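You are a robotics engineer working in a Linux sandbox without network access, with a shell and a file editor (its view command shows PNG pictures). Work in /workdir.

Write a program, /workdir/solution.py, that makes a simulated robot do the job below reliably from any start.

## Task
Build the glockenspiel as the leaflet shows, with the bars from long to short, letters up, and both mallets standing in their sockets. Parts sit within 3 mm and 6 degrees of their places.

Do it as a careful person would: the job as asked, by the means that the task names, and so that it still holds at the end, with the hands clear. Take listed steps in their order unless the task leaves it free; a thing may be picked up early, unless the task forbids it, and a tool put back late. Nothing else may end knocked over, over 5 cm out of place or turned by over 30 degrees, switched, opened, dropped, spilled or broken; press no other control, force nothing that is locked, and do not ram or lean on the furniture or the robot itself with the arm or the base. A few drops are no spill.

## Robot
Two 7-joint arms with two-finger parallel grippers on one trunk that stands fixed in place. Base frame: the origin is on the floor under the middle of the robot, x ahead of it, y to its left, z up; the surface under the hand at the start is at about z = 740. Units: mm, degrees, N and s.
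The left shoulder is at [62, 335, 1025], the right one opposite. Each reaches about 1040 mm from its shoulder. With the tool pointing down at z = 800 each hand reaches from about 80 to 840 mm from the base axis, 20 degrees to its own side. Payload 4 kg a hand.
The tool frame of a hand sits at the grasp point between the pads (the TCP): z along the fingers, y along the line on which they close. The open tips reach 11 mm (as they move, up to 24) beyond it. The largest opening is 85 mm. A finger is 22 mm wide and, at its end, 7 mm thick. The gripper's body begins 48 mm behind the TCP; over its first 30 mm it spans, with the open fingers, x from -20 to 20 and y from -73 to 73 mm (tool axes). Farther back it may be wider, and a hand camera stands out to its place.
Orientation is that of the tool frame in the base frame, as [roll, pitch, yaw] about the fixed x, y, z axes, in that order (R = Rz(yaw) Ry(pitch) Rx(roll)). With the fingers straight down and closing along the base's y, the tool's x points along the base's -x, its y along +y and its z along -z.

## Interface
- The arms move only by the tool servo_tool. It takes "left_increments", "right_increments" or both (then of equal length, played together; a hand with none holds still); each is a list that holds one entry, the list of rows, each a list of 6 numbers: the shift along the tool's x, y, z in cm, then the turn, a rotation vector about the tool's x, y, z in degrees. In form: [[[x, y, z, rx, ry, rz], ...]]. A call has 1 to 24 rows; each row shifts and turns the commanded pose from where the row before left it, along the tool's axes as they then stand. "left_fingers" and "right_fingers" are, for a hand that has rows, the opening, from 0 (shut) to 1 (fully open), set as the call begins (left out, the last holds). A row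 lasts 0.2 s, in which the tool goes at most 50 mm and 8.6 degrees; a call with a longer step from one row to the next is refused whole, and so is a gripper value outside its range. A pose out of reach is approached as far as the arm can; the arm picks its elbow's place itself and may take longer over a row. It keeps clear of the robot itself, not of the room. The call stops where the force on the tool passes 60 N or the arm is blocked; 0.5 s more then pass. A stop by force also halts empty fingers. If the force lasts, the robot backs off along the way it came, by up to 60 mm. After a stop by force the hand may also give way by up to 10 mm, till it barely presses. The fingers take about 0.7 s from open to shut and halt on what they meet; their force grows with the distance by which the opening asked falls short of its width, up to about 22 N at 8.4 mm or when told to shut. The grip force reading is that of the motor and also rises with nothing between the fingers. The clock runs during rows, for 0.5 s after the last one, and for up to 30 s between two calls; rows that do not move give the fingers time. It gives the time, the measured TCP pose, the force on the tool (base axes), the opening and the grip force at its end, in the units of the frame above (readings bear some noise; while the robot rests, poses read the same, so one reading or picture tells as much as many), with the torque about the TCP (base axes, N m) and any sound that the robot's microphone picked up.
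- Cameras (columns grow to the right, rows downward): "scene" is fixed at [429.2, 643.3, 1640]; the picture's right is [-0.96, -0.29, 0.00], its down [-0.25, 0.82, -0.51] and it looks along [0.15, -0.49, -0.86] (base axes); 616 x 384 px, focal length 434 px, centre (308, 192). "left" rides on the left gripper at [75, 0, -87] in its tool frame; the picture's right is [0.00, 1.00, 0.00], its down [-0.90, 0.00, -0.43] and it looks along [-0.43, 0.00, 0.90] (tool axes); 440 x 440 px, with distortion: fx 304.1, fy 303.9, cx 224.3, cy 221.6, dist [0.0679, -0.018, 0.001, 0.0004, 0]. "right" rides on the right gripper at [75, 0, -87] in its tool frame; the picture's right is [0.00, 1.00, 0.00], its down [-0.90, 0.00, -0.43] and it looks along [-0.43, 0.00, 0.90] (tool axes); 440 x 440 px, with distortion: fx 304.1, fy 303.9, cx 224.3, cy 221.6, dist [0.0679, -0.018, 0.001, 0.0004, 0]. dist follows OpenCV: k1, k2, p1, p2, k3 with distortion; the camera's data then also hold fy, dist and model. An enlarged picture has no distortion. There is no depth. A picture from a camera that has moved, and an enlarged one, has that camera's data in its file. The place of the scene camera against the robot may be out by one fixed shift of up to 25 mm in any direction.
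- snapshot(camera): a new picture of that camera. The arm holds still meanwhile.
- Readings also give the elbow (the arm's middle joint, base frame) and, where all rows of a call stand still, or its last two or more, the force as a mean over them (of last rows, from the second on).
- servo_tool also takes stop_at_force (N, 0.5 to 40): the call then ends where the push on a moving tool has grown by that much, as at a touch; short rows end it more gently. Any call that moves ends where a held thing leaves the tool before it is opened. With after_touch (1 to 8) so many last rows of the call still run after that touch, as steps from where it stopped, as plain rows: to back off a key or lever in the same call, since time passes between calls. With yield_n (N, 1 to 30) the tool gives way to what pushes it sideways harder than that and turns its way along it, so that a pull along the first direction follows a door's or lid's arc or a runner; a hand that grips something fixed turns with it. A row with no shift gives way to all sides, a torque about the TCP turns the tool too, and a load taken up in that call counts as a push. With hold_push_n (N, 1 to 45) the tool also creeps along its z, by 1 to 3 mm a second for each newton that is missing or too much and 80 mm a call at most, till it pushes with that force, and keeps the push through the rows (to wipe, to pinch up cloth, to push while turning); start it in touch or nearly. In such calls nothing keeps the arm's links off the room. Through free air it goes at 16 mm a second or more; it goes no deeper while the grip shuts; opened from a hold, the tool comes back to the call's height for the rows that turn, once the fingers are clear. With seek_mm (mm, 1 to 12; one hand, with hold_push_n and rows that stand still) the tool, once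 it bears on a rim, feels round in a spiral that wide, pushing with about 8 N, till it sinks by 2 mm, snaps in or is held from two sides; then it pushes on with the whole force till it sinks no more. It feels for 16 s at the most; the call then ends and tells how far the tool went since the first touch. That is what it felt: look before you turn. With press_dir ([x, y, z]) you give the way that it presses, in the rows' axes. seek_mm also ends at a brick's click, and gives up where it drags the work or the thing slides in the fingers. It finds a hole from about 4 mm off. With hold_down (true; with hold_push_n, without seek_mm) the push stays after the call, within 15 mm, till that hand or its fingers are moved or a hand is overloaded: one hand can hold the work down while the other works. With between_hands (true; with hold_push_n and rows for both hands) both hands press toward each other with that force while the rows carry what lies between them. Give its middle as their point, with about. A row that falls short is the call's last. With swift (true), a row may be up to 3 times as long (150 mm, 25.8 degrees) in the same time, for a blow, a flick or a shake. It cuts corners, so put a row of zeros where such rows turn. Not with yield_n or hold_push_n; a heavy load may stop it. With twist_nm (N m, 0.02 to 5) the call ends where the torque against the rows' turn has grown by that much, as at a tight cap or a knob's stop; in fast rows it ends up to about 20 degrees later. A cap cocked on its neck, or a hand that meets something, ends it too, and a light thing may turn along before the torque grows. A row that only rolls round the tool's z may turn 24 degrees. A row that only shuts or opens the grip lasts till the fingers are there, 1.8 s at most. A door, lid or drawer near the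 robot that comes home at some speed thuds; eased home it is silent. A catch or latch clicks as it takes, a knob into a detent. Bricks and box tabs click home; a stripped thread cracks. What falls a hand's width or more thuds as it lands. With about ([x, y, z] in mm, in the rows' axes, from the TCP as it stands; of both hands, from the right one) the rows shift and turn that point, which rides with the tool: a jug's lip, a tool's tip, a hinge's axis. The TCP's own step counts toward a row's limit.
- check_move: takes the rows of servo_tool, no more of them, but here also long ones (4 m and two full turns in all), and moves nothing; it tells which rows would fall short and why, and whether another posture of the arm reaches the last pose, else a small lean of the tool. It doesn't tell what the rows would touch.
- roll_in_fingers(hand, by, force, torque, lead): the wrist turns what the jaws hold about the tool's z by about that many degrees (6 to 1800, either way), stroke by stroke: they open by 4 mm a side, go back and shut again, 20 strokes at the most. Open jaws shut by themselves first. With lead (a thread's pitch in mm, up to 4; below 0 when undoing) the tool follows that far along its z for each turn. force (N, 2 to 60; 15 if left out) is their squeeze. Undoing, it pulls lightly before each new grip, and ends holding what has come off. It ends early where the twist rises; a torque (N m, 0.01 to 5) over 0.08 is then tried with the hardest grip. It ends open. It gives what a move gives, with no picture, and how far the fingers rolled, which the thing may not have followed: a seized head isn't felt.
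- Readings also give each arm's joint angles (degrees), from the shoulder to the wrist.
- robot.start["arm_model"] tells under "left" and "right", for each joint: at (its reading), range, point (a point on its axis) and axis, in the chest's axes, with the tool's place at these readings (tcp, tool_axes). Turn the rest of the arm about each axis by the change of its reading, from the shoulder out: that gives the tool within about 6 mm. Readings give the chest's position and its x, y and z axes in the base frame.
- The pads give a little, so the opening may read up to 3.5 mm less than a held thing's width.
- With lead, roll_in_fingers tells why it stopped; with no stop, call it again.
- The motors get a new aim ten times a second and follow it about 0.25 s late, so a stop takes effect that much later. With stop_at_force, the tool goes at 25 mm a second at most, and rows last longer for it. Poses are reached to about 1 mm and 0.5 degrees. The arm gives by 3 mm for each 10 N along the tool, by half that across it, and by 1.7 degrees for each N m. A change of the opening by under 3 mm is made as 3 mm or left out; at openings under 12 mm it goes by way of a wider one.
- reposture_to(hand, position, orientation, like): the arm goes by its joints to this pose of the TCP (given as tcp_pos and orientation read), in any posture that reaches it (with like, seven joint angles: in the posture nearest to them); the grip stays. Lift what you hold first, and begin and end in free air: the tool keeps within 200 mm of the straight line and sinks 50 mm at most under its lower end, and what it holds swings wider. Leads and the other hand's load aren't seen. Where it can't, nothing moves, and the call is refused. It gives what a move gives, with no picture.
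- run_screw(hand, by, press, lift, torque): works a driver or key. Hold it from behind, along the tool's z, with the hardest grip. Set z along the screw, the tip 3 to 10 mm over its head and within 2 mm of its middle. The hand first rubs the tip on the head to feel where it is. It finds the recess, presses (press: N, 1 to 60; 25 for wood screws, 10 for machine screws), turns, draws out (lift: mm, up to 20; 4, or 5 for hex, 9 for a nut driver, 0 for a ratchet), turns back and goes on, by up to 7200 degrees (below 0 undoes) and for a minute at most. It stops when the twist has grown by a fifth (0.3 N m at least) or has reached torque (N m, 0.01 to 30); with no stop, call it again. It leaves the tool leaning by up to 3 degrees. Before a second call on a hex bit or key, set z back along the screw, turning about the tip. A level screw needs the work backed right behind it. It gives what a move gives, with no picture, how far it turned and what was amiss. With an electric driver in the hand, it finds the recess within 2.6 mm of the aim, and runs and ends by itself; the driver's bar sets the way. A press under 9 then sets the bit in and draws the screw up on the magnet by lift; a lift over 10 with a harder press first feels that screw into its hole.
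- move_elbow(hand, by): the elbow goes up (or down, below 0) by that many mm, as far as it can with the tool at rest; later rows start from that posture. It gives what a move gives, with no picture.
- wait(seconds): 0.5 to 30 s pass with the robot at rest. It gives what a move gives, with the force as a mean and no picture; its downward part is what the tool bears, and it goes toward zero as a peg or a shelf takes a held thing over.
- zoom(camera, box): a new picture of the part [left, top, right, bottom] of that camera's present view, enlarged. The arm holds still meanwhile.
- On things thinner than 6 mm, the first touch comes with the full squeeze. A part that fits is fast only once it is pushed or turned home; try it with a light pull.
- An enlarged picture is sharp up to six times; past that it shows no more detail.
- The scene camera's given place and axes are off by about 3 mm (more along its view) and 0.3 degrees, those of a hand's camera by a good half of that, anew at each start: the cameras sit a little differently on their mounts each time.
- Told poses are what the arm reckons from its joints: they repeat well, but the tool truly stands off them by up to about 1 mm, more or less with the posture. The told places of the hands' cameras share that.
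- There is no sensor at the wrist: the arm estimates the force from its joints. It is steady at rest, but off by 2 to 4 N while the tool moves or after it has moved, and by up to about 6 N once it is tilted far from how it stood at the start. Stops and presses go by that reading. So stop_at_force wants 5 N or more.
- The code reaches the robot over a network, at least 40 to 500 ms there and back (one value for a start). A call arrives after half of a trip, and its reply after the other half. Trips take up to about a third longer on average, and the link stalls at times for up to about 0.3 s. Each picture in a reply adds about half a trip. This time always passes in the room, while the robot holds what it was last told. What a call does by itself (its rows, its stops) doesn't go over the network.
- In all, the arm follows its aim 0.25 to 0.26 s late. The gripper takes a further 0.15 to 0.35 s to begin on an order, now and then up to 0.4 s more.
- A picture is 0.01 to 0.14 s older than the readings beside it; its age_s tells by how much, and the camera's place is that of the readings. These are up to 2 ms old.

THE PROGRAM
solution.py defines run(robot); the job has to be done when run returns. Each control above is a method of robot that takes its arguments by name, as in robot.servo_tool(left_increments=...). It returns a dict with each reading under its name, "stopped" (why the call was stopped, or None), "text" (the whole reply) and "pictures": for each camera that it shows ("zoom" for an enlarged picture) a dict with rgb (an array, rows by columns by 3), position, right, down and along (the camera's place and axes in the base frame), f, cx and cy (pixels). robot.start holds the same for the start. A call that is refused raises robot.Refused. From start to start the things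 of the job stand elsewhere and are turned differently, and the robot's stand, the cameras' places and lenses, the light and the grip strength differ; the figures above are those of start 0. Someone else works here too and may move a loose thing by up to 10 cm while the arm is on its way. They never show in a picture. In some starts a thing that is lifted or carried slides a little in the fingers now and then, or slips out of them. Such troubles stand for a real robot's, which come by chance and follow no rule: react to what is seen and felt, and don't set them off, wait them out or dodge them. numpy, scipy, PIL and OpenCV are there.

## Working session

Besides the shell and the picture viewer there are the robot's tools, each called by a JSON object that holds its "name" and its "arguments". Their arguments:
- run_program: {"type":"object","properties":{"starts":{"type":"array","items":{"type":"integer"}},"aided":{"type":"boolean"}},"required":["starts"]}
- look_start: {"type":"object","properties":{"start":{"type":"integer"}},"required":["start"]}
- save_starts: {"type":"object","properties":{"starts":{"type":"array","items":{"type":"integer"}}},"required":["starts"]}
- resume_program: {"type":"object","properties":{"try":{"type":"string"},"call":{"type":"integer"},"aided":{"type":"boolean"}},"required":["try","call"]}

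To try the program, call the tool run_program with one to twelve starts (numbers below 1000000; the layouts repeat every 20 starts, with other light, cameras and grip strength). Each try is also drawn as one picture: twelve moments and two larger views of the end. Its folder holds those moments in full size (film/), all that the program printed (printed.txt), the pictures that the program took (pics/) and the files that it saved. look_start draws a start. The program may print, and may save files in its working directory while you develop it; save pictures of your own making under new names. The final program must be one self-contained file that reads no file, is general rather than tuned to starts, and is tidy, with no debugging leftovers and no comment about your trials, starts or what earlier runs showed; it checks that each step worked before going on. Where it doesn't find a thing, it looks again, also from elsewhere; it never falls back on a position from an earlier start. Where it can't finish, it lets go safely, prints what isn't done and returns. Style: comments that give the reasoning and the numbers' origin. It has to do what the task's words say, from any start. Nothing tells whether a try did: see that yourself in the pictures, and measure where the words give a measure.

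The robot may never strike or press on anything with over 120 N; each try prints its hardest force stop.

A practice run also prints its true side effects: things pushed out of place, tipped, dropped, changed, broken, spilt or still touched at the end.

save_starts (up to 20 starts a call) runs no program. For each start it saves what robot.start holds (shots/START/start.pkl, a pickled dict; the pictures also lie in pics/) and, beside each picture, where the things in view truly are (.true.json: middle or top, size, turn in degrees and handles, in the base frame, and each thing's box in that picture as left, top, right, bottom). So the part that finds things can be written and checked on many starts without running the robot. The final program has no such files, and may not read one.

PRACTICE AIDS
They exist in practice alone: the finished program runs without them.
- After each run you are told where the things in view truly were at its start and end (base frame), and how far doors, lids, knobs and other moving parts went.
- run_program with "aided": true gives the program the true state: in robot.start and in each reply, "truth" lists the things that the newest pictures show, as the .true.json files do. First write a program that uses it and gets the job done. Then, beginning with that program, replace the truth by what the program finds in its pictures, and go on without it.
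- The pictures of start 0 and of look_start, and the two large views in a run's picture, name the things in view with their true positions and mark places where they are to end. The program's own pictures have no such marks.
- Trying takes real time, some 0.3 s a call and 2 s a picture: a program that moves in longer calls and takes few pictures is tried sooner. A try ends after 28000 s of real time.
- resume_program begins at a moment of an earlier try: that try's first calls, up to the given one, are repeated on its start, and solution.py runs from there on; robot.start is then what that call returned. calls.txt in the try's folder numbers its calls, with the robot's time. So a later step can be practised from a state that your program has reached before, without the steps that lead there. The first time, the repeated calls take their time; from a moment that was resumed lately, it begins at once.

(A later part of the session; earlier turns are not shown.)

```bash
cd /workdir && wc -l src/*.py && cat src/4_build.py
```

```text
  325 src/1_parts.py
  296 src/2_vision.py
  217 src/3_arm.py
  730 src/4_build.py
  124 src/debug.py
 1692 total
# ---------------------------------------------------------------- building

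TRAVEL = TABLE + 115        # TCP height at which finger tips and loads clear the tallest pins by 30 mm
# A hand keeps this far ahead of the trunk's axis, and goes no farther than this to its own side,
# where furniture may stand, or to the other, where the other hand is parked.
TRUNK, ROOM, ACROSS = 160.0, 640.0, 340.0


def grasp(flip, lean, depth, along=0.0):
    """A tool pose in a part's axes.  The hand leans towards its camera by `lean`, and the lowest corner of
    its 22 mm wide finger tips lies `depth` under the part's origin."""
    sine = np.sin(np.radians(lean))
    return pose(yaw=flip) @ pose(along - 10 * sine, 0, 11 * abs(sine) - depth, pitch=lean) @ pose(z=finger_reach(15)) @ DOWN


def lifted(tool, height):
    return raised(tool, max(0, height - tool[2, 3]))


def upright(tool):
    return pose(*tool[:3, 3], yaw=heading(tool)) @ DOWN


def forward(tool, distance):
    """The tool, shifted level towards its camera's side."""
    return pose(*distance * pose(yaw=heading(tool))[:3, 0]) @ tool


def threading(entry, circling):
    """A part's poses from 2.5 mm over `entry`, where it meets its pins or socket, to 4.5 mm under that.
    The chamfers catch about 1.2 mm; circling on the way down widens that."""
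    radius, steps = (.8, 19) if circling else (0, 7)
    return [pose(*radius * np.sin(np.pi * t) * pose(yaw=1080 * t)[:2, 0], 2.5 - 7 * t) @ entry for t in np.linspace(0, 1, steps)]


def swung(at, end, rise, aside=0.0):
    """A rail's pose, turned about the hole at one end so that the other end goes up and aside."""
    hole = Rail.holes[end]
    return at @ pose(*hole, *np.degrees(np.array([aside, rise]) / (2 * hole[0]))) @ pose(*-hole)


class Builder:
    def __init__(self, robot):
        self.arms = [Arm(robot, side) for side in ('left', 'right')]
        self.frame, self.frame_at = Frame(), None
        self.sights = [arm.picture(robot.start['pictures'][arm.side]) for arm in self.arms]     # wide views, newest first
        self.back = 0.0         # the farthest x at which a part was seen; the leaflet stands behind that
        self.active = None      # the arm at work; the other one is parked
        self.last_seen = None   # where the part at hand was last known to be
        self.rest = None        # its pose, if it is known to lie well: flat, free and at a known height
        self.refuted = []       # where a close look did not find it
        self.hindrances = 0     # how often the fingers have failed to get round it where it lies
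        self.taken_at = None    # the tool's pose when it last picked a part up
        self.homes = []         # the places on the ribs where it and earlier parts of its kind lay at first
        self.standing = []      # the seats at which a mallet has been let go

    # ------------------------------------------------------------ getting about

    def crowding(self, arm, tool):
        """Cost of coming near what is round the work.  The leaflet leans back by 25 degrees and is 280 mm tall."""
        balls, radii = apply(tool, Arm.BULK[:, :3]), Arm.BULK[:, 3]
        ahead, outwards, heights = balls[:, 0], balls[:, 1] * np.sign(arm.shoulder[1]), balls[:, 2] - TABLE
        into_leaflet = (ahead + radii - self.back - .45 * heights)[heights - radii < 280].max(initial=0)
        clear = ((heights - radii > MAT + RIBS) & (ahead - radii > TRUNK)
                 & (outwards + radii < ROOM) & (outwards - radii > -ACROSS)).all()
        return into_leaflet / 10 if clear and into_leaflet < 30 else np.inf

    def cost(self, arm, *tools):
        return sum(arm.strain(tool) + self.crowding(arm, tool) for tool in tools)

    def safe_height(self, arm):
        """TCP height at which finger tips and load clear the pins.  A mallet's tip hangs 85 mm lower."""
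        return TRAVEL + 85 * (arm.load is not None and isinstance(arm.load[0], Mallet))

    def overhead(self, arm, tool):
        """The tool, lifted to clear the standing mallets too; upright if the wrist cannot lean so far up there."""
        high = lifted(tool, self.safe_height(arm) + 125)
        return high if np.isfinite(arm.strain(high)) else upright(high)

    def near_mallets(self, arm, tool):
        """Whether the hand or its load would come within 25 mm of a standing mallet's axis."""
        balls = [*Arm.BULK, (0, 0, 0, 25 + arm.opening / 3)]
        if arm.load:
            balls += [(*apply(arm.load[1], point), HEAD_RADIUS) for point in np.linspace(Mallet.tip, Mallet.head, 8)]
        balls = np.array(balls)
        for seat in self.standing:
            x, y, z = (apply(tool, balls[:, :3]) - apply(self.frame_at @ seat, Mallet.head)).T
            if (np.linalg.norm([x, y, np.maximum(z, 0)], axis=0) < balls[:, 3] + 25).any():
                return True
        return False

    def travel(self, arm, goal, opening=None):
        """Straight up, across and straight down.  No higher than needed, in case the load should slip."""
        start, end = (lifted(tool, self.safe_height(arm)) for tool in (arm.aim, goal))
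        detour = [self.overhead(arm, start), self.overhead(arm, end)]
        if not any(self.near_mallets(arm, tool) for tool in arm.way(start, end, 15, arm.last_joint)[0]):
            detour = [upright(tool) for tool in detour]     # turning while it leans, the wrist may pass its dead centre
            if arm.passable([start, end]) or not arm.passable([start, *detour, end]):
                detour = []
        arm.move(start, *detour, end, goal, opening=opening)

    def park(self, arm):
        """An arm that does not get to its parking place smoothly takes a new posture."""
        with tolerated():
            if arm.bent_back:
                arm.move(self.overhead(arm, arm.aim))
            else:
                self.travel(arm, arm.parking @ pose(yaw=-arm.bearing(arm.parking) - np.clip(arm.last_joint, -60, 60)))
            if not arm.bent_back:
                return
        with tolerated():
            arm.reposture(arm.parking)

    def use(self, arm):
        """Only one arm works at a time."""
        if self.active not in (None, arm):
            self.park(self.active)
        self.active = arm
        if arm.bent_back and not arm.load:
            self.park(arm)

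    # ------------------------------------------------------------ finding things

    def survey(self, x, y, turn=0, count=1, arms=None):
        """New wide views with (x, y) in the part of the picture that the fingers leave free, if possible along the
        heading `turn` or against it.  A second one is taken 100 mm to the side of the first, to give depth."""
        options = []
        for arm in arms or [arm for arm in self.arms if arm.load] or self.arms:
            for yaw, lean, side in product(range(0, 360, 30), (0, -15, -25), (100, -100)):
                tool = pose(x, y, TABLE + 20, yaw, lean) @ DOWN @ pose(*(-380 * unit((-.2, 0, 1)) - Arm.CAMERA))
                tools = [tool, tool @ pose(y=side)][:count]
                cost = (self.cost(arm, *tools) + abs(wrap(2 * (yaw - turn))) / 60 + abs(wrap(yaw)) / 180 - lean / 25
                        + (arm is not self.active))
                options.append((cost, arm, tools))
        cost, arm, tools = min(options, key=lambda option: option[0])
        if np.isinf(cost):
            return []
        self.use(arm)
        pictures = []
        for tool in tools:
            try:
                self.travel(arm, tool, opening=None if arm.load else 85)
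            except FellShort:       # the view from where the hand got to is of use as well
                pass
            pictures.append(arm.look())
        self.sights.insert(0, pictures[0])
        return pictures

    def spot(self, groups, shapes, near=None):
        """The best match in these single pictures or pairs, as (shape, pose).  What has been taken away since, or
        put on the frame, is left out; from a wrong height or some pins farther on it would still match."""
        best = 0, None
        for pictures in filter(None, groups):
            picture = pictures[0]
            for shape in shapes:
                taken = picture.stale + [self.frame_at @ seat for part, seat in self.frame.fitted if shape.name.endswith(part.name)]
                matches = locate(picture, shape) if len(pictures) == 1 else hunt(pictures, shape)
                for score, at in sorted(matches, key=lambda match: -match[0]):
                    apart = [np.abs(offset(levelled(other), picture.slid(at, other[2, 3]))) for other in taken]
                    refuted = sum(np.linalg.norm((at - other)[:3, 3]) < 15 for other in self.refuted)
                    if score < .55 or refuted > 2 or any(x < (200 if shape.pinned else 30) and y < 9 for x, y, *_ in apart):
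                        continue
                    taken.append(at)
                    # Of two things alike, the upright one comes first; but after a mishap, the one that it befell.
                    fallen = isinstance(shape, FallenRail)
                    score += -.4 * fallen if near is None else .3 * fallen - min(np.linalg.norm((at - near)[:2, 3]) / 400, .5)
                    if score > best[0]:
                        turned = isinstance(shape, Bar) and letter_side(picture, shape, at) < 0
                        best = score, (shape, at @ pose(yaw=180 * turned))
            if best[0] > .8:
                break
        return best[1]

    def find(self, shapes, near=None):
        """Goes through the wide views at hand, then takes new ones: round the place where the thing
        was last known to be, and all over the table, from two sides."""
        places = [(x, y) for y in (-300, 0, 330) for x in (480, 640, 330)]
        if near is None:
            if found := self.spot([[picture] for picture in self.sights], shapes):
                return found
            places.sort(key=lambda place: np.hypot(place[0] - 560, place[1] / 4))
            views = []
        else:
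            places.sort(key=lambda place: np.linalg.norm(place - near[:2, 3]))
            views = [(*near[:2, 3], heading(near) + turn) for turn in (90, 0)]
        count = 1 if shapes[0] is self.frame else 2     # a part may have fallen on something
        for view in views + [(*place, turn) for turn in (0, 90) for place in places]:
            if found := self.spot([self.survey(*view, count)], shapes, near):
< truncated lines 224-496 >
...        taker.move(raised(taker.parking, 60))
            taker.reposture(front @ pose(z=140) @ hold, posture)
            taker.move(front @ pose(z=65) @ hold, opening=bar.width + 14)
            picture = taker.look()
            front, quality = max((refine(picture, Bar(bar.index, backlit), front, (6, 6, 0, 0, 0, 3), (4, 4, 4, 0, 1, 1))
                                  for backlit in (False, True)), key=lambda found: found[1])
            if quality < .5:
                raise Setback(f'the {bar.name} does not show to the other hand')
            self.seize(taker, bar, front, hold)
            self.active = taker
            self.release(giver)
        finally:
            idle = giver if self.active is taker else taker
            idle.move(idle.aim @ pose(z=-70), opening=bar.width + 14)
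            for arm in (idle, self.active):
                arm.reposture(raised(arm.parking, 60))
        self.set_aside(taker)
        return True

    def fetch(self, part, seat, attempt):
        """Finds the part and takes it in a grasp that also suits its seat.  Tells whether it is in hand: a part
        that lies badly is first laid down better."""
        shape, at = self.find([part, FallenRail()] if isinstance(part, Rail) else [part], self.last_seen)
        self.note_extent(shape, at)
        self.last_seen = at
        if self.hindrances > 1 and isinstance(part, Bar):       # every third try, so to each side in turn
            self.drag(part, at, np.sign(at[1, 1]) * (-1) ** attempt)
            return False
        flat = shape is part and not aslant(at)
        if attempt == 0 and flat and abs(at[2, 3] - TABLE - part.rests[0]) < RIBS / 2:
            self.rest = raised(levelled(at), TABLE + part.rests[0] - at[2, 3])
            self.homes.insert(0, self.rest)
        # The tries vary, so that none is stuck with what hindered the last: a rib or a pin in the fingers' way,
        # a part that only seems to lie well enough, or something else that has come to lie at its home.
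        along, direct, ribs_first = (0, 0, -25, 25)[attempt % 4], flat and attempt % 2, attempt < 6
        known = [self.rest] if self.rest is not None else self.homes if direct else []
        self.rest = next((place for place in known if flat and np.linalg.norm((at - place)[:3, 3]) < 15), None)
        if self.rest is not None:       # height and slope are known better than they are seen
            at = pose(*at[:2, 3], yaw=heading(at) - heading(self.rest)) @ pose(*-self.rest[:2, 3]) @ self.rest
        elif not (direct and isinstance(part, Bar)) and self.shift(shape, at, along, ribs_first):
            return False
        elif not flat:
            raise Setback(f'the {part.name} cannot be moved to a free spot')
        for _ in range(2):              # the close look may show the letter the other way round
            choice = self.plan(part, at, self.seating_grasps(part), lambda arm, hold: self.placing(arm, part, seat, hold)[0])
            if not choice:
                break
            arm, hold = choice
            at, picture = self.inspect(arm, part, at, hold)
            side = letter_side(picture, part, at) if isinstance(part, Bar) else 1
            if side > 0:
                self.pick(arm, part, at, hold)
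                self.check_hold(arm)
                return True
            if side == 0:
                if self.turn_over(part, at):
                    return False
                break
            at = at @ pose(yaw=180)
        if not self.shift(part, at, along, ribs_first=False):       # no arm reaches both the part and its seat
            raise Setback(f'the {part.name} is out of reach')
        return False

    # ------------------------------------------------------------ putting it on

    def exact_seat(self, picture, part, seat, solids):
        """A bar goes by the pins themselves, as each rail has a third of a millimetre of play on its dowels."""
        if not isinstance(part, Bar):
            return self.frame_at @ seat
        pins = []
        for rail, place in self.frame.fitted[:2]:
            at, _ = fit(picture, rail, self.frame_at @ place, (.3, .3, .05, 0, 0, .06), solids + self.frame.solids_at(self.frame_at))
            pins.append(apply(at, (Rail.pins[part.index], 0, FELT_TOP)))
        x, y, _ = pins[0] - pins[1]
        return pose(*np.mean(pins, 0), yaw=np.degrees(np.arctan2(y, x)))

    def swing_on(self, arm, level):
        """The wrist's play alone puts a rail's far end off by more than its chamfer catches.  So with one end on
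        its dowel, the other is lowered while it swings to and fro.  Tells whether the rail then lies level;
        if an end still stood on its dowel, pushing on would wedge the other."""
        end = 0
        for aside in (3, 4.5, 6):
            hold = np.linalg.inv(arm.load[1])
            way = [swung(level, end, 6.5 - 7 * t, aside * np.sin(6 * np.pi * t)) @ hold for t in np.linspace(0, 1, 24)]
            if arm.follow(way, 9):
                return False
            arm.check_load()
            heights = apply(self.see_load(arm, arm.look()), Rail.holes)[:, 2]
            if np.ptp(heights) < 4:     # an end on its dowel is 9 mm higher than the other
                return True
            end = heights.argmin()
        return False

    def thread(self, arm, goal, attempt):
        """Lowers the held part over its pins or into its socket.  Tells whether it got far enough down."""
        part, held = arm.load
        hold, is_rail = np.linalg.inv(held), isinstance(part, Rail)
        # Heights over the seat: where the part meets its pins or socket, how far down it is sent, how far it has to get.
        if isinstance(part, Mallet):
            points, entry, end, needed = part.tip[None], SOCKET_DEPTH, -6, 8
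        elif is_rail:       # a rail that is let go before it is down may jam aslant
            points, entry, end, needed = part.holes, DOWEL_TOP - WALL_TOP, -3.5, 3
        else:               # the bars lie 4.5 mm apart, so the finger on the last one's side has to stay over its top
            corners = apply(hold, [(x, y, finger_reach(BAR_WIDTH)) for x in (-11, 11) for y in (-17, 17)])
            under = TABLE + part.seat[2, 3] - apply(goal, corners[corners[:, 1] > 0])[:, 2].min()
            points, entry, end = part.holes, PIN_TOP - FELT_TOP, max(under, 2) + BAR_THICK + .5
            needed = max(entry - 3, end + 2)
        way = threading(raised(goal, entry), circling=is_rail or attempt > 0)
        tools = [(swung(at, 0, 6.5) if is_rail else at) @ hold for at in way]
        arm.move(*([raised(tools[0], 28)] if arm.aim[2, 3] > tools[0][2, 3] + 15 else []), raised(tools[0], 7))
        trim = arm.creep(tools[0], apply(held, points[:1] if is_rail else points))
        if not arm.follow([trim @ tool for tool in tools[1:]], 9) and (not is_rail or self.swing_on(arm, trim @ way[-1])):
            arm.feel(trim @ raised(goal, end) @ np.linalg.inv(arm.load[1]), 1.2, 9)
        arm.check_load()
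        at = arm.tool @ held if isinstance(part, Mallet) else self.see_load(arm, arm.look())
        error = apply(at, points) - apply(goal, points)
        down = (error[:, 2] < needed).all() and np.linalg.norm(error[:, :2], axis=1).max() < 3
        if not down and not isinstance(part, Mallet):       # pulled up aslant, it would wedge and lift the frame
            arm.move(raised(goal, entry + 2) @ np.linalg.inv(arm.load[1]))
        return down

    def see_foot(self, arm, goal):
        """Where the held mallet meets the height of the socket's top, or None if it does not end there.
        How far away the tip is hardly shows in a picture, but once it stands on the rim its height tells."""
        top = pose(*apply(goal, Mallet.tip + (SOCKET_DEPTH, 0, 0)), yaw=heading(arm.tool))
        picture = arm.look(around=arm.look().project(top[:3, 3]))
        at, quality = refine(picture, Foot(), top, (8, 3, 0, 0, 0, 0), (2, 2, 0, 0, 0, 0))
        return at[:3, 3] if quality > .5 else None

    def insert(self, arm, part, seat, attempt):
        """Carries the part to its seat and threads it on.  Tells whether it went on; if not, it is still held."""
        hold = np.linalg.inv(arm.load[1])
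        cost, turn = self.placing(arm, part, seat, hold)
        if np.isinf(cost):
            raise Setback(f'the {part.name} cannot be put on as it is held')
        self.travel(arm, self.outlook(part, self.frame_at @ seat @ turn @ hold))
        picture = arm.look()
        solids = part.solids_at(self.see_load(arm, picture))
        if not self.see_frame(picture, solids):
            self.find_frame()
            return False
        goal = self.exact_seat(picture, part, seat, solids) @ turn
        down = self.thread(arm, goal, attempt)
        for _ in range(3 if isinstance(part, Mallet) else 0):
            foot = self.see_foot(arm, goal)
            if down or foot is None:        # beside the socket it would go down as far, but show more of itself
                down = down and foot is not None
                break
            shift = (foot - apply(arm.tool @ arm.load[1], part.tip)) * (1, 1, 0)
            arm.load = part, np.linalg.inv(arm.tool) @ pose(*shift) @ arm.tool @ arm.load[1]
            arm.move(raised(arm.aim, 8))
            down = self.thread(arm, goal, attempt)
        if not down:
            arm.move(raised(arm.aim, 45))
            if abs((arm.load[1] @ hold)[2, 0]) > np.sin(np.radians(5)):
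                raise Setback(f'the {part.name} has swivelled in the fingers')
        return down

    def shows_seated(self, picture, part, seat):
        """Whether frame and part, each measured in this picture, belong together."""
        if not self.see_frame(picture, part.solids_at(self.frame_at @ seat)):
            return False
        wanted, solids = self.frame_at @ seat, self.frame.solids_at(self.frame_at)
        if isinstance(part, Mallet):    # its distance hardly shows, but it can stand upright nowhere else
            at, quality = refine(picture, part, wanted, (0, 4, 4, 0, 2, 2), (2, 2, 2, 0, 1, 1), solids)
            points, room = [part.tip, part.head], 15
        else:
            at, quality = fit(picture, part, wanted, (2, 2, 2, 2, 2, 1), solids)
            points, room = part.holes, 4.5      # a part that has missed its pins lies 15 mm high or 5 mm aside
        return quality > .55 and (np.linalg.norm(apply(at, points) - apply(wanted, points), axis=1) < room).all()

    def seated(self, arm, part, seat):
        """Lets go and tells whether the part stays on its seat.  A no is checked from another side, and once
        more in case the frame has moved."""
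        view, self.last_seen = np.linalg.inv(self.frame_at) @ self.outlook(part, arm.aim), self.frame_at @ seat
        if isinstance(part, Mallet):
            self.standing.append(seat)
        with tolerated():
            self.release(arm)
            for tool in (view, raised(view, 30) @ pose(y=20)):
                arm.move(self.frame_at @ tool, opening=60)
                if self.shows_seated(arm.look(), part, seat):
                    return True
        self.find_frame()
        self.use(arm)
        self.travel(arm, self.frame_at @ view)
        return self.shows_seated(arm.look(), part, seat)

    def put_on(self, part, seat):
        """Tells whether the part got onto its seat."""
        self.last_seen, self.rest, self.refuted, self.hindrances = None, None, [], 0
        if not any(type(other) is type(part) for other, _ in self.frame.fitted):
            self.homes = []
        searches = 0
        for attempt in range(18):
            try:
                if self.active and self.active.load:
                    raise Setback(f'the {part.name} is still in hand')
                if not self.fetch(part, seat, attempt):
                    continue
                if not any(self.insert(self.active, part, seat, k) for k in range(4)):
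                    raise Setback(f'the {part.name} does not go on')
                if not self.seated(self.active, part, seat):
                    raise Setback(f'the {part.name} does not sit right')
                self.frame.fitted.append((part, seat))
                return True
            except Setback as setback:
                self.clear_up(part, setback)
                self.hindrances += isinstance(setback, Hindered)
                searches += isinstance(setback, Missing)
                if searches == 2:
                    break
        return False

    def clear_up(self, part, setback):
        """After a setback: lays back what is still held, and looks whether the frame has moved."""
        print(setback)
        arm = self.active
        if arm is None:
            return
        rest, self.rest = self.rest, None
        try:
            if arm.load:
                self.set_aside(arm, [] if rest is None else [rest])
            elif arm.opening < 25:      # shut on nothing, or on something unforeseen: look for the part round here
                self.last_seen = arm.tool
                arm.grip(arm.opening + 10)
            if found := self.spot([[picture] for picture in self.survey(*self.frame_at[:2, 3])], [self.frame]):
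                self.frame_at = found[1]
        except Setback as another:
            print(another)
            self.park(arm)

    def withdraw(self):
        """Lets go of what is still held, and takes the hand away."""
        if self.active.load:
            with tolerated():
                self.put_back(self.active)
        self.park(self.active)

    def build(self):
        for arm in self.arms:
            self.park(arm)
        for picture, shape in product(self.sights, (Rail(), Bar(0), Bar(4), Bar(6))):     # the rails and the back row
            for _, at in locate(picture, shape, 2):
                self.note_extent(shape, at)
        try:
            self.find_frame()
        except Setback as setback:
            print(f'Nothing is built: {setback}')
            return
        for arm in self.arms:
            self.gauge(arm)
        # The mallets lie on the right.  The socket that is farther from there comes first, to stay out of the way.
        sockets = sorted((pose(x, y, SOCKET_TOP - SOCKET_DEPTH - Mallet.tip[0], pitch=-90) for x, y in SOCKETS),
                         key=lambda seat: -np.linalg.norm((self.frame_at @ seat)[:2, 3] - (400, -400)))
        steps = ([(Rail(), seat) for seat in Rail.seats] + [(Bar(k), Bar(k).seat) for k in range(11)]
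                 + [(Mallet(), seat) for seat in sockets])
        for part, seat in steps[len(self.frame.fitted):]:
            if not self.put_on(part, seat):
                break
        left = [part.name for part, _ in steps[len(self.frame.fitted):]]
        print('Not put on: ' + ', '.join(left) if left else 'The glockenspiel is built.')


def run(robot):
    builder = Builder(robot)
    builder.build()
    if builder.active:
        builder.withdraw()
```

```bash
cd /workdir && sed -n 182,460p src/4_build.py
```

```text
            views = []
        else:
            places.sort(key=lambda place: np.linalg.norm(place - near[:2, 3]))
            views = [(*near[:2, 3], heading(near) + turn) for turn in (90, 0)]
        count = 1 if shapes[0] is self.frame else 2     # a part may have fallen on something
        for view in views + [(*place, turn) for turn in (0, 90) for place in places]:
            if found := self.spot([self.survey(*view, count)], shapes, near):
                shape, at = found
                if shape.pinned:        # only a view from its side shows both ends, and so which pin is which
                    return self.spot([self.survey(*at[:2, 3], heading(at) + 90, count)], [shape], at) or found
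                return found
        raise Missing(f'the {shapes[0].name} is not to be seen')

    def find_frame(self):
        _, self.frame_at = self.find([self.frame], self.frame_at)
        self.note_extent(self.frame, self.frame_at)

    def gauge(self, arm):
        """The frame surely stands on the table.  As far as it seems not to, the camera sits off its told place."""
        for picture in self.survey(*self.frame_at[:2, 3], arms=[arm]):
            if self.see_frame(picture, [], doubt=6):
                too_high = self.frame_at[2, 3] - TABLE
                arm.lower_camera(picture, too_high)
                self.frame_at = raised(self.frame_at, -too_high)

    def note_extent(self, shape, at):
        for middle, half in shape.solids_at(at):
            self.back = max(self.back, middle[0, 3] + np.abs(middle[0, :3]) @ half)

    def see_load(self, arm, picture):
        """Measures how the part sits in the fingers.  It may have slid or swivelled between the pads."""
        part, held = arm.load
        # A mallet's slope hardly shows from this side, so the one at which it was taken counts for more.
        doubts = (3, .5, 2, 0, .15, .1) if isinstance(part, Mallet) else (3, 2, 2, .1, 2, 1)
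        at, quality = fit(picture, part, align(picture, part, arm.tool @ held, (6, doubts[1] * 1.5, 3, 0, 0, 0)), doubts)
        if quality < .75:
            wider = fit(picture, part, align(picture, part, arm.tool @ held, (12, 0, 6, 0, 20, 0)), (4, 2, 3, .1, 4, 1))
            if wider[1] > quality + .15:
                at, quality = wider
        if quality < .5:
            raise Setback(f'the {part.name} is not to be made out in the fingers')
        arm.load = part, np.linalg.inv(arm.tool) @ at
        return at

    def see_frame(self, picture, solids, doubt=2):
        """Measures the frame in this picture.  Tells whether it still stands about where it stood.
        doubt: how far off the table it may seem to stand."""
        start = raised(self.frame_at, TABLE - self.frame_at[2, 3])
        solids = [(middle, half + 1.5) for middle, half in solids]      # edges right beside a part are blurred by it
        at, quality = refine(picture, self.frame, start, (8, 8, 0, 0, 0, 1.5), (3, 3, doubt, 0, 0, 1), solids)
        if quality > .55:       # some pins farther on, up to half of its outline still matches
            self.frame_at = at
        return quality > .55

    # ------------------------------------------------------------ choosing a grasp

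    def depth(self, part):
        """A bar that is not known to lie free is held by its own sides only: another one may lie under it."""
        return 1 if isinstance(part, Bar) and self.rest is None else part.depth

    def grasps(self, part, along=0.0):
        """The grasps that suit a part, each with a cost: a leaning hand reaches farther but holds less well."""
        if isinstance(part, FallenRail):    # round the middle pin, 5 mm clear of the felt, and down to a touch
            return [(grasp(90, lean, 3, 8 + 5 + 11 + lean / 6), abs(lean - 10) / 10) for lean in (20, 10, 0)]
        return [(grasp(flip, lean, self.depth(part), along * (flip % 180 == 0)),
                 abs(lean) / (6 if isinstance(part, Rail) else 10) + (lean > 0))
                for flip in part.flips for lean in (0, -10, -20, -28, -35, 10, 20)]

    def seating_grasps(self, part):
        if isinstance(part, Mallet):        # leaning towards the head, the hand still slopes down once it is upright
            return [(grasp(0, lean, part.depth), abs(lean - 25) / 10) for lean in (25, 15, 5)]
        return self.grasps(part)

    def placing(self, arm, part, seat, hold):
        """The easiest of the turns with which a part, held like this, goes onto its seat, as (cost, turn)."""
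        if isinstance(part, Mallet):
            turns = [(0, pose(roll=angle)) for angle in range(0, 360, 15)]
        elif isinstance(part, Rail):
            turns = [(0, pose(yaw=angle)) for angle in (0, 180)]
        else:       # each degree of roll gains 5 mm of reach; at 7 the holes still have half their play
            turns = [(abs(angle) / 2, pose(roll=angle)) for angle in (0, 4, -4, 7, -7)]
        options = [(np.inf, None)]
        for cost, turn in turns:
            tool = self.frame_at @ seat @ turn @ hold
            # A mallet that already stands has to be ahead of the fingers or beside them.
            if all((self.frame_at @ other - tool)[:2, 3] @ unit(tool[:2, 2]) > 5 for other in self.standing if other is not seat):
                options.append((cost + self.cost(arm, tool, self.outlook(part, tool)), turn))
        return min(options, key=lambda option: option[0])

    def hover(self, part, tool):
        """Where the hand, on its way to a grasp, sees the whole part."""
        if isinstance(part, Bar):
            return raised(tool, 65)
        if isinstance(part, Rail):
            return forward(raised(tool, 150), 30)
        tool = upright(tool)        # leaning towards its camera, it would look past it
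        return forward(raised(tool, 100), 5) if isinstance(part, Mallet) else forward(raised(tool, 170), -40)

    def outlook(self, part, tool):
        """Where the hand, on its way to a seat, sees it past the fingers and the load."""
        if isinstance(part, Mallet):
            return forward(raised(tool, 70), -90) @ pose(y=30, pitch=-20)
        if isinstance(part, Rail):      # over the trough, with one end of the frame in view
            towards_middle = -(np.linalg.inv(self.frame_at) @ tool)[1, 3] * self.frame_at[:3, 1]
            return pose(*towards_middle) @ forward(raised(tool, 110), 50)
        return forward(raised(tool, 38), -30)

    def laying(self, arm, hold, places):
        """The easiest of these places to lay a part down at, as (cost, place).  The first ones are preferred."""
        options = [(self.cost(arm, place @ hold) + rank / 10, place) for rank, place in enumerate(places)]
        return min(options, key=lambda option: option[0], default=(np.inf, None))

    def plan(self, part, at, grasps, then):
        """The arm and the grasp that take the part from `at` most easily, or None if there are none.
        then(arm, grasp) is the cost of what follows."""
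        best, choice = np.inf, None
        for arm, (hold, cost) in product(self.arms, grasps):
            cost += self.cost(arm, at @ hold, self.hover(part, at @ hold)) + .5 * (arm is not self.active)
            if cost < best and (cost := cost + then(arm, hold)) < best:
                best, choice = cost, (arm, hold)
        return choice

    # ------------------------------------------------------------ taking a part

    def inspect(self, arm, part, at, hold):
        """Looks from just above whether the part still lies there.  Gives its exact pose, and the picture."""
        self.use(arm)
        for sight in self.sights:
            sight.stale.append(at)
        self.travel(arm, self.hover(part, squared(at) @ hold), opening=part.width + (9 if isinstance(part, FallenRail) else 14))
        picture = arm.look()
        lies_well = self.rest is not None
        tilt = 0 if lies_well else 4
        seen, quality = refine(picture, part, at, (9, 9, 0, 0, 0, 3), (4, 4, 4, tilt, tilt, 2))
        # What lies among other things has a less clean outline, but two wide views have already agreed on it.
        if quality < (.7 if lies_well else .4 if np.linalg.norm((seen - at)[:3, 3]) < 5 else .55):
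            self.refuted.append(at)
            raise Setback(f'the {part.name} no longer lies where it was seen')
        too_high = seen[2, 3] - at[2, 3]
        if lies_well and isinstance(part, Mallet):      # too slim to show its distance well
            seen, _ = fit(picture, part, raised(seen, -too_high), (4, 4, 0, 0, 0, 2))
        elif lies_well and abs(too_high) < 3.5:         # half a rib's height; less is the camera's error
            arm.lower_camera(picture, too_high)
            seen = raised(seen, -too_high)
        return seen, picture

    def seize(self, arm, part, at, hold):
        """Comes in square to the part, by feel, and shuts the fingers on it."""
        start, slow, goal = (at @ pose(z=height) @ hold for height in (32, 10, 0))
        arm.move(start)
        if not arm.feel(slow, 4):
            arm.feel(goal, 1.5)
        short = (arm.tool - goal)[:3, 3] @ at[:3, 2]
        if short > 9:
            raise Hindered(f'something is in the way of the fingers at the {part.name}')
        if short > 2:       # the tips stand on something, and go out by a millimetre as they shut
            arm.move(pose(*(short + 1.5) * at[:3, 2]) @ goal)
        arm.grip(0)
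        if abs(arm.opening - part.width) > 1.5:     # a pin is 2.2 mm thinner than a mallet
            raise Hindered(f'the fingers missed the {part.name}')
        # The flat pads have centred and squared the part.
        off = offset(np.eye(4), np.linalg.inv(arm.tool) @ goal)
        arm.load = part, nudge(off * (1, 0, 1, 0, 1, 0)) @ np.linalg.inv(hold)

    def pick(self, arm, part, at, hold):
        self.seize(arm, part, squared(at), hold)
        self.taken_at, self.hindrances = arm.aim, 0
        arm.move(raised(arm.aim, 45))

    def check_hold(self, arm):
        """Measures a part that has just been lifted.  What the camera sees off centre is its own error."""
        self.see_load(arm, arm.look())
        part, held = arm.load
        if not isinstance(part, Mallet):
            arm.mount[1] -= held[1, 3]
            arm.load = part, pose(y=-held[1, 3]) @ held

    def release(self, arm):
        """Opens just enough and draws the fingers back along their own line."""
        part, arm.load = arm.load[0], None
        arm.grip(part.width + 10)
        arm.move(arm.aim @ pose(z=-55 if isinstance(part, Mallet) else -25))

    # ------------------------------------------------------------ putting right what lies badly

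    def free_spots(self, part):
        """A few poses on bare table, with room for the fingers, near to where both arms reach best."""
        room = np.array([(x, y, 0) for x in np.arange(*(part.ends[:, 0] + (-10, 14)), 4) for y in range(-40, 41, 4)
                         if abs(y) < 18 or abs(x) < 45])
        views = []
        for picture in self.survey(self.frame_at[0, 3] - 40, 0) + self.survey(self.frame_at[0, 3] + 80, 0):
            _, saturation, brightness = cv2.split(picture.hsv)
            white = (saturation < .15) & (brightness > .65 * np.percentile(brightness, 85))     # light shade passes too
            views.append((picture, np.float32(white)))
        free = []
        for x, y, yaw in sorted(product(range(340, 700, 15), range(-210, 211, 15), range(-90, 90, 15)),
                                key=lambda spot: np.hypot(spot[0] - 440, spot[1]) + abs(spot[2]) / 3):
            points = apply(pose(x, y, TABLE, yaw), room)
            bare = sum(picture.sample(white, points[None]) for picture, white in views)
            if np.min(bare) > .5 and points[:, 0].max() < self.back:        # the leaflet is white too
                free += [pose(x, y, TABLE + part.rests[1], yaw + turn, part.slope) for turn in (0, 180)]
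            if len(free) >= 16:
                break
        return free

    def rib_places(self):
        return [home @ pose(yaw=turn) for home in self.homes for turn in (0, 180)]

    def lay_down(self, arm, places):
        """Lays the held part down, by feel, at the easiest of these places.  Tells whether one was in reach."""
        part, held = arm.load
        hold = part.landing @ np.linalg.inv(held)
        cost, place = self.laying(arm, hold, places)
        if np.isinf(cost):
            return False
        self.travel(arm, raised(place @ hold, 32))
        if not arm.feel(raised(place @ hold, 8), 4):
            arm.feel(raised(place @ hold, -1.5), 1.2)
        arm.check_load()
        self.rest = self.last_seen = place
        self.release(arm)
        return True

    def put_back(self, arm):
        """Lets go of the held part, by feel, where it was taken."""
        self.travel(arm, raised(self.taken_at, 45))
        arm.feel(self.taken_at, 2)
        self.rest, self.last_seen = None, arm.tool
        self.release(arm)

    def set_aside(self, arm, first=()):
        """Frees the hand: at one of the given places or on the ribs, else on the table, else where the part came from."""
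        if not (self.lay_down(arm, [*first, *self.rib_places()]) or self.lay_down(arm, self.free_spots(arm.load[0]))):
            self.put_back(arm)

    def shift(self, part, at, along, ribs_first):
        """Moves a part to where it can be taken well: to the ribs, which give the fingers a deep hold, or to a
        free spot on the table.  Tells whether an arm could reach both the part and such a place."""
        shape = RailByPin() if isinstance(part, Rail) else part
        for on_ribs in (ribs_first, not ribs_first):
            places = self.rib_places() if on_ribs else self.free_spots(part)
            if choice := self.plan(shape, squared(at), self.grasps(shape, along),
                                   lambda arm, hold: self.laying(arm, shape.landing @ hold, places)[0]):
                arm, hold = choice
                self.pick(arm, shape, self.inspect(arm, shape, at, hold)[0], hold)
                if not self.lay_down(arm, places):
                    self.put_back(arm)
                return True
        return False

    def drag(self, bar, at, side):
        """Slides a bar 18 mm aside with the shut fingers on its top: room for one of them, if it lay against an edge."""
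        self.hindrances = 0
        if choice := self.plan(bar, at, [(grasp(flip, 0, -BAR_THICK), 0) for flip in (0, 180)], lambda arm, hold: 0):
            arm, hold = choice
            top = levelled(self.inspect(arm, bar, at, hold)[0]) @ hold
            arm.move(raised(top, 30), raised(top, 12), opening=0)
            arm.feel(raised(top, -10), 1.2)
            pressed = raised(arm.aim, -3)       # the arm gives by that much under 10 N
            arm.follow([pose(*step * side * levelled(at)[:3, 1]) @ pressed for step in range(0, 19, 2)], 20)
            arm.move(raised(arm.aim, 30))

    def turn_over(self, bar, at):
        """A bar that lies on its face goes from hand to hand: one takes it near an end and lets it hang, and the
        other takes it from the front and lays it down.  Tells whether one of the arms could reach it for that."""
        choice = self.plan(bar, at, [(grasp(flip, 0, self.depth(bar), -31), 0) for flip in (0, 180)], lambda arm, hold: 0)
        if not choice:
            return False
        giver, hold = choice
        taker, = (arm for arm in self.arms if arm is not giver)
        self.pick(giver, bar, self.inspect(giver, bar, at, hold)[0], hold)
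        self.check_hold(giver)
        self.travel(giver, raised(giver.parking, 60))
        # Both hands lie 5 degrees short of level, cameras down.  This posture keeps the elbows up and off the furniture.
        posture, hold = (0, 45, 0, 115, -85, 90, 0), grasp(0, -10, bar.depth)
        try:
            giver.reposture(pose(460, 0, TABLE + 260, yaw=90 * np.sign(giver.shoulder[1]), pitch=85) @ DOWN, posture)
            front = giver.tool @ giver.load[1] @ pose(z=BAR_THICK, roll=180)
            front = front @ pose(yaw=180 * (front[2, 0] > 0))
```

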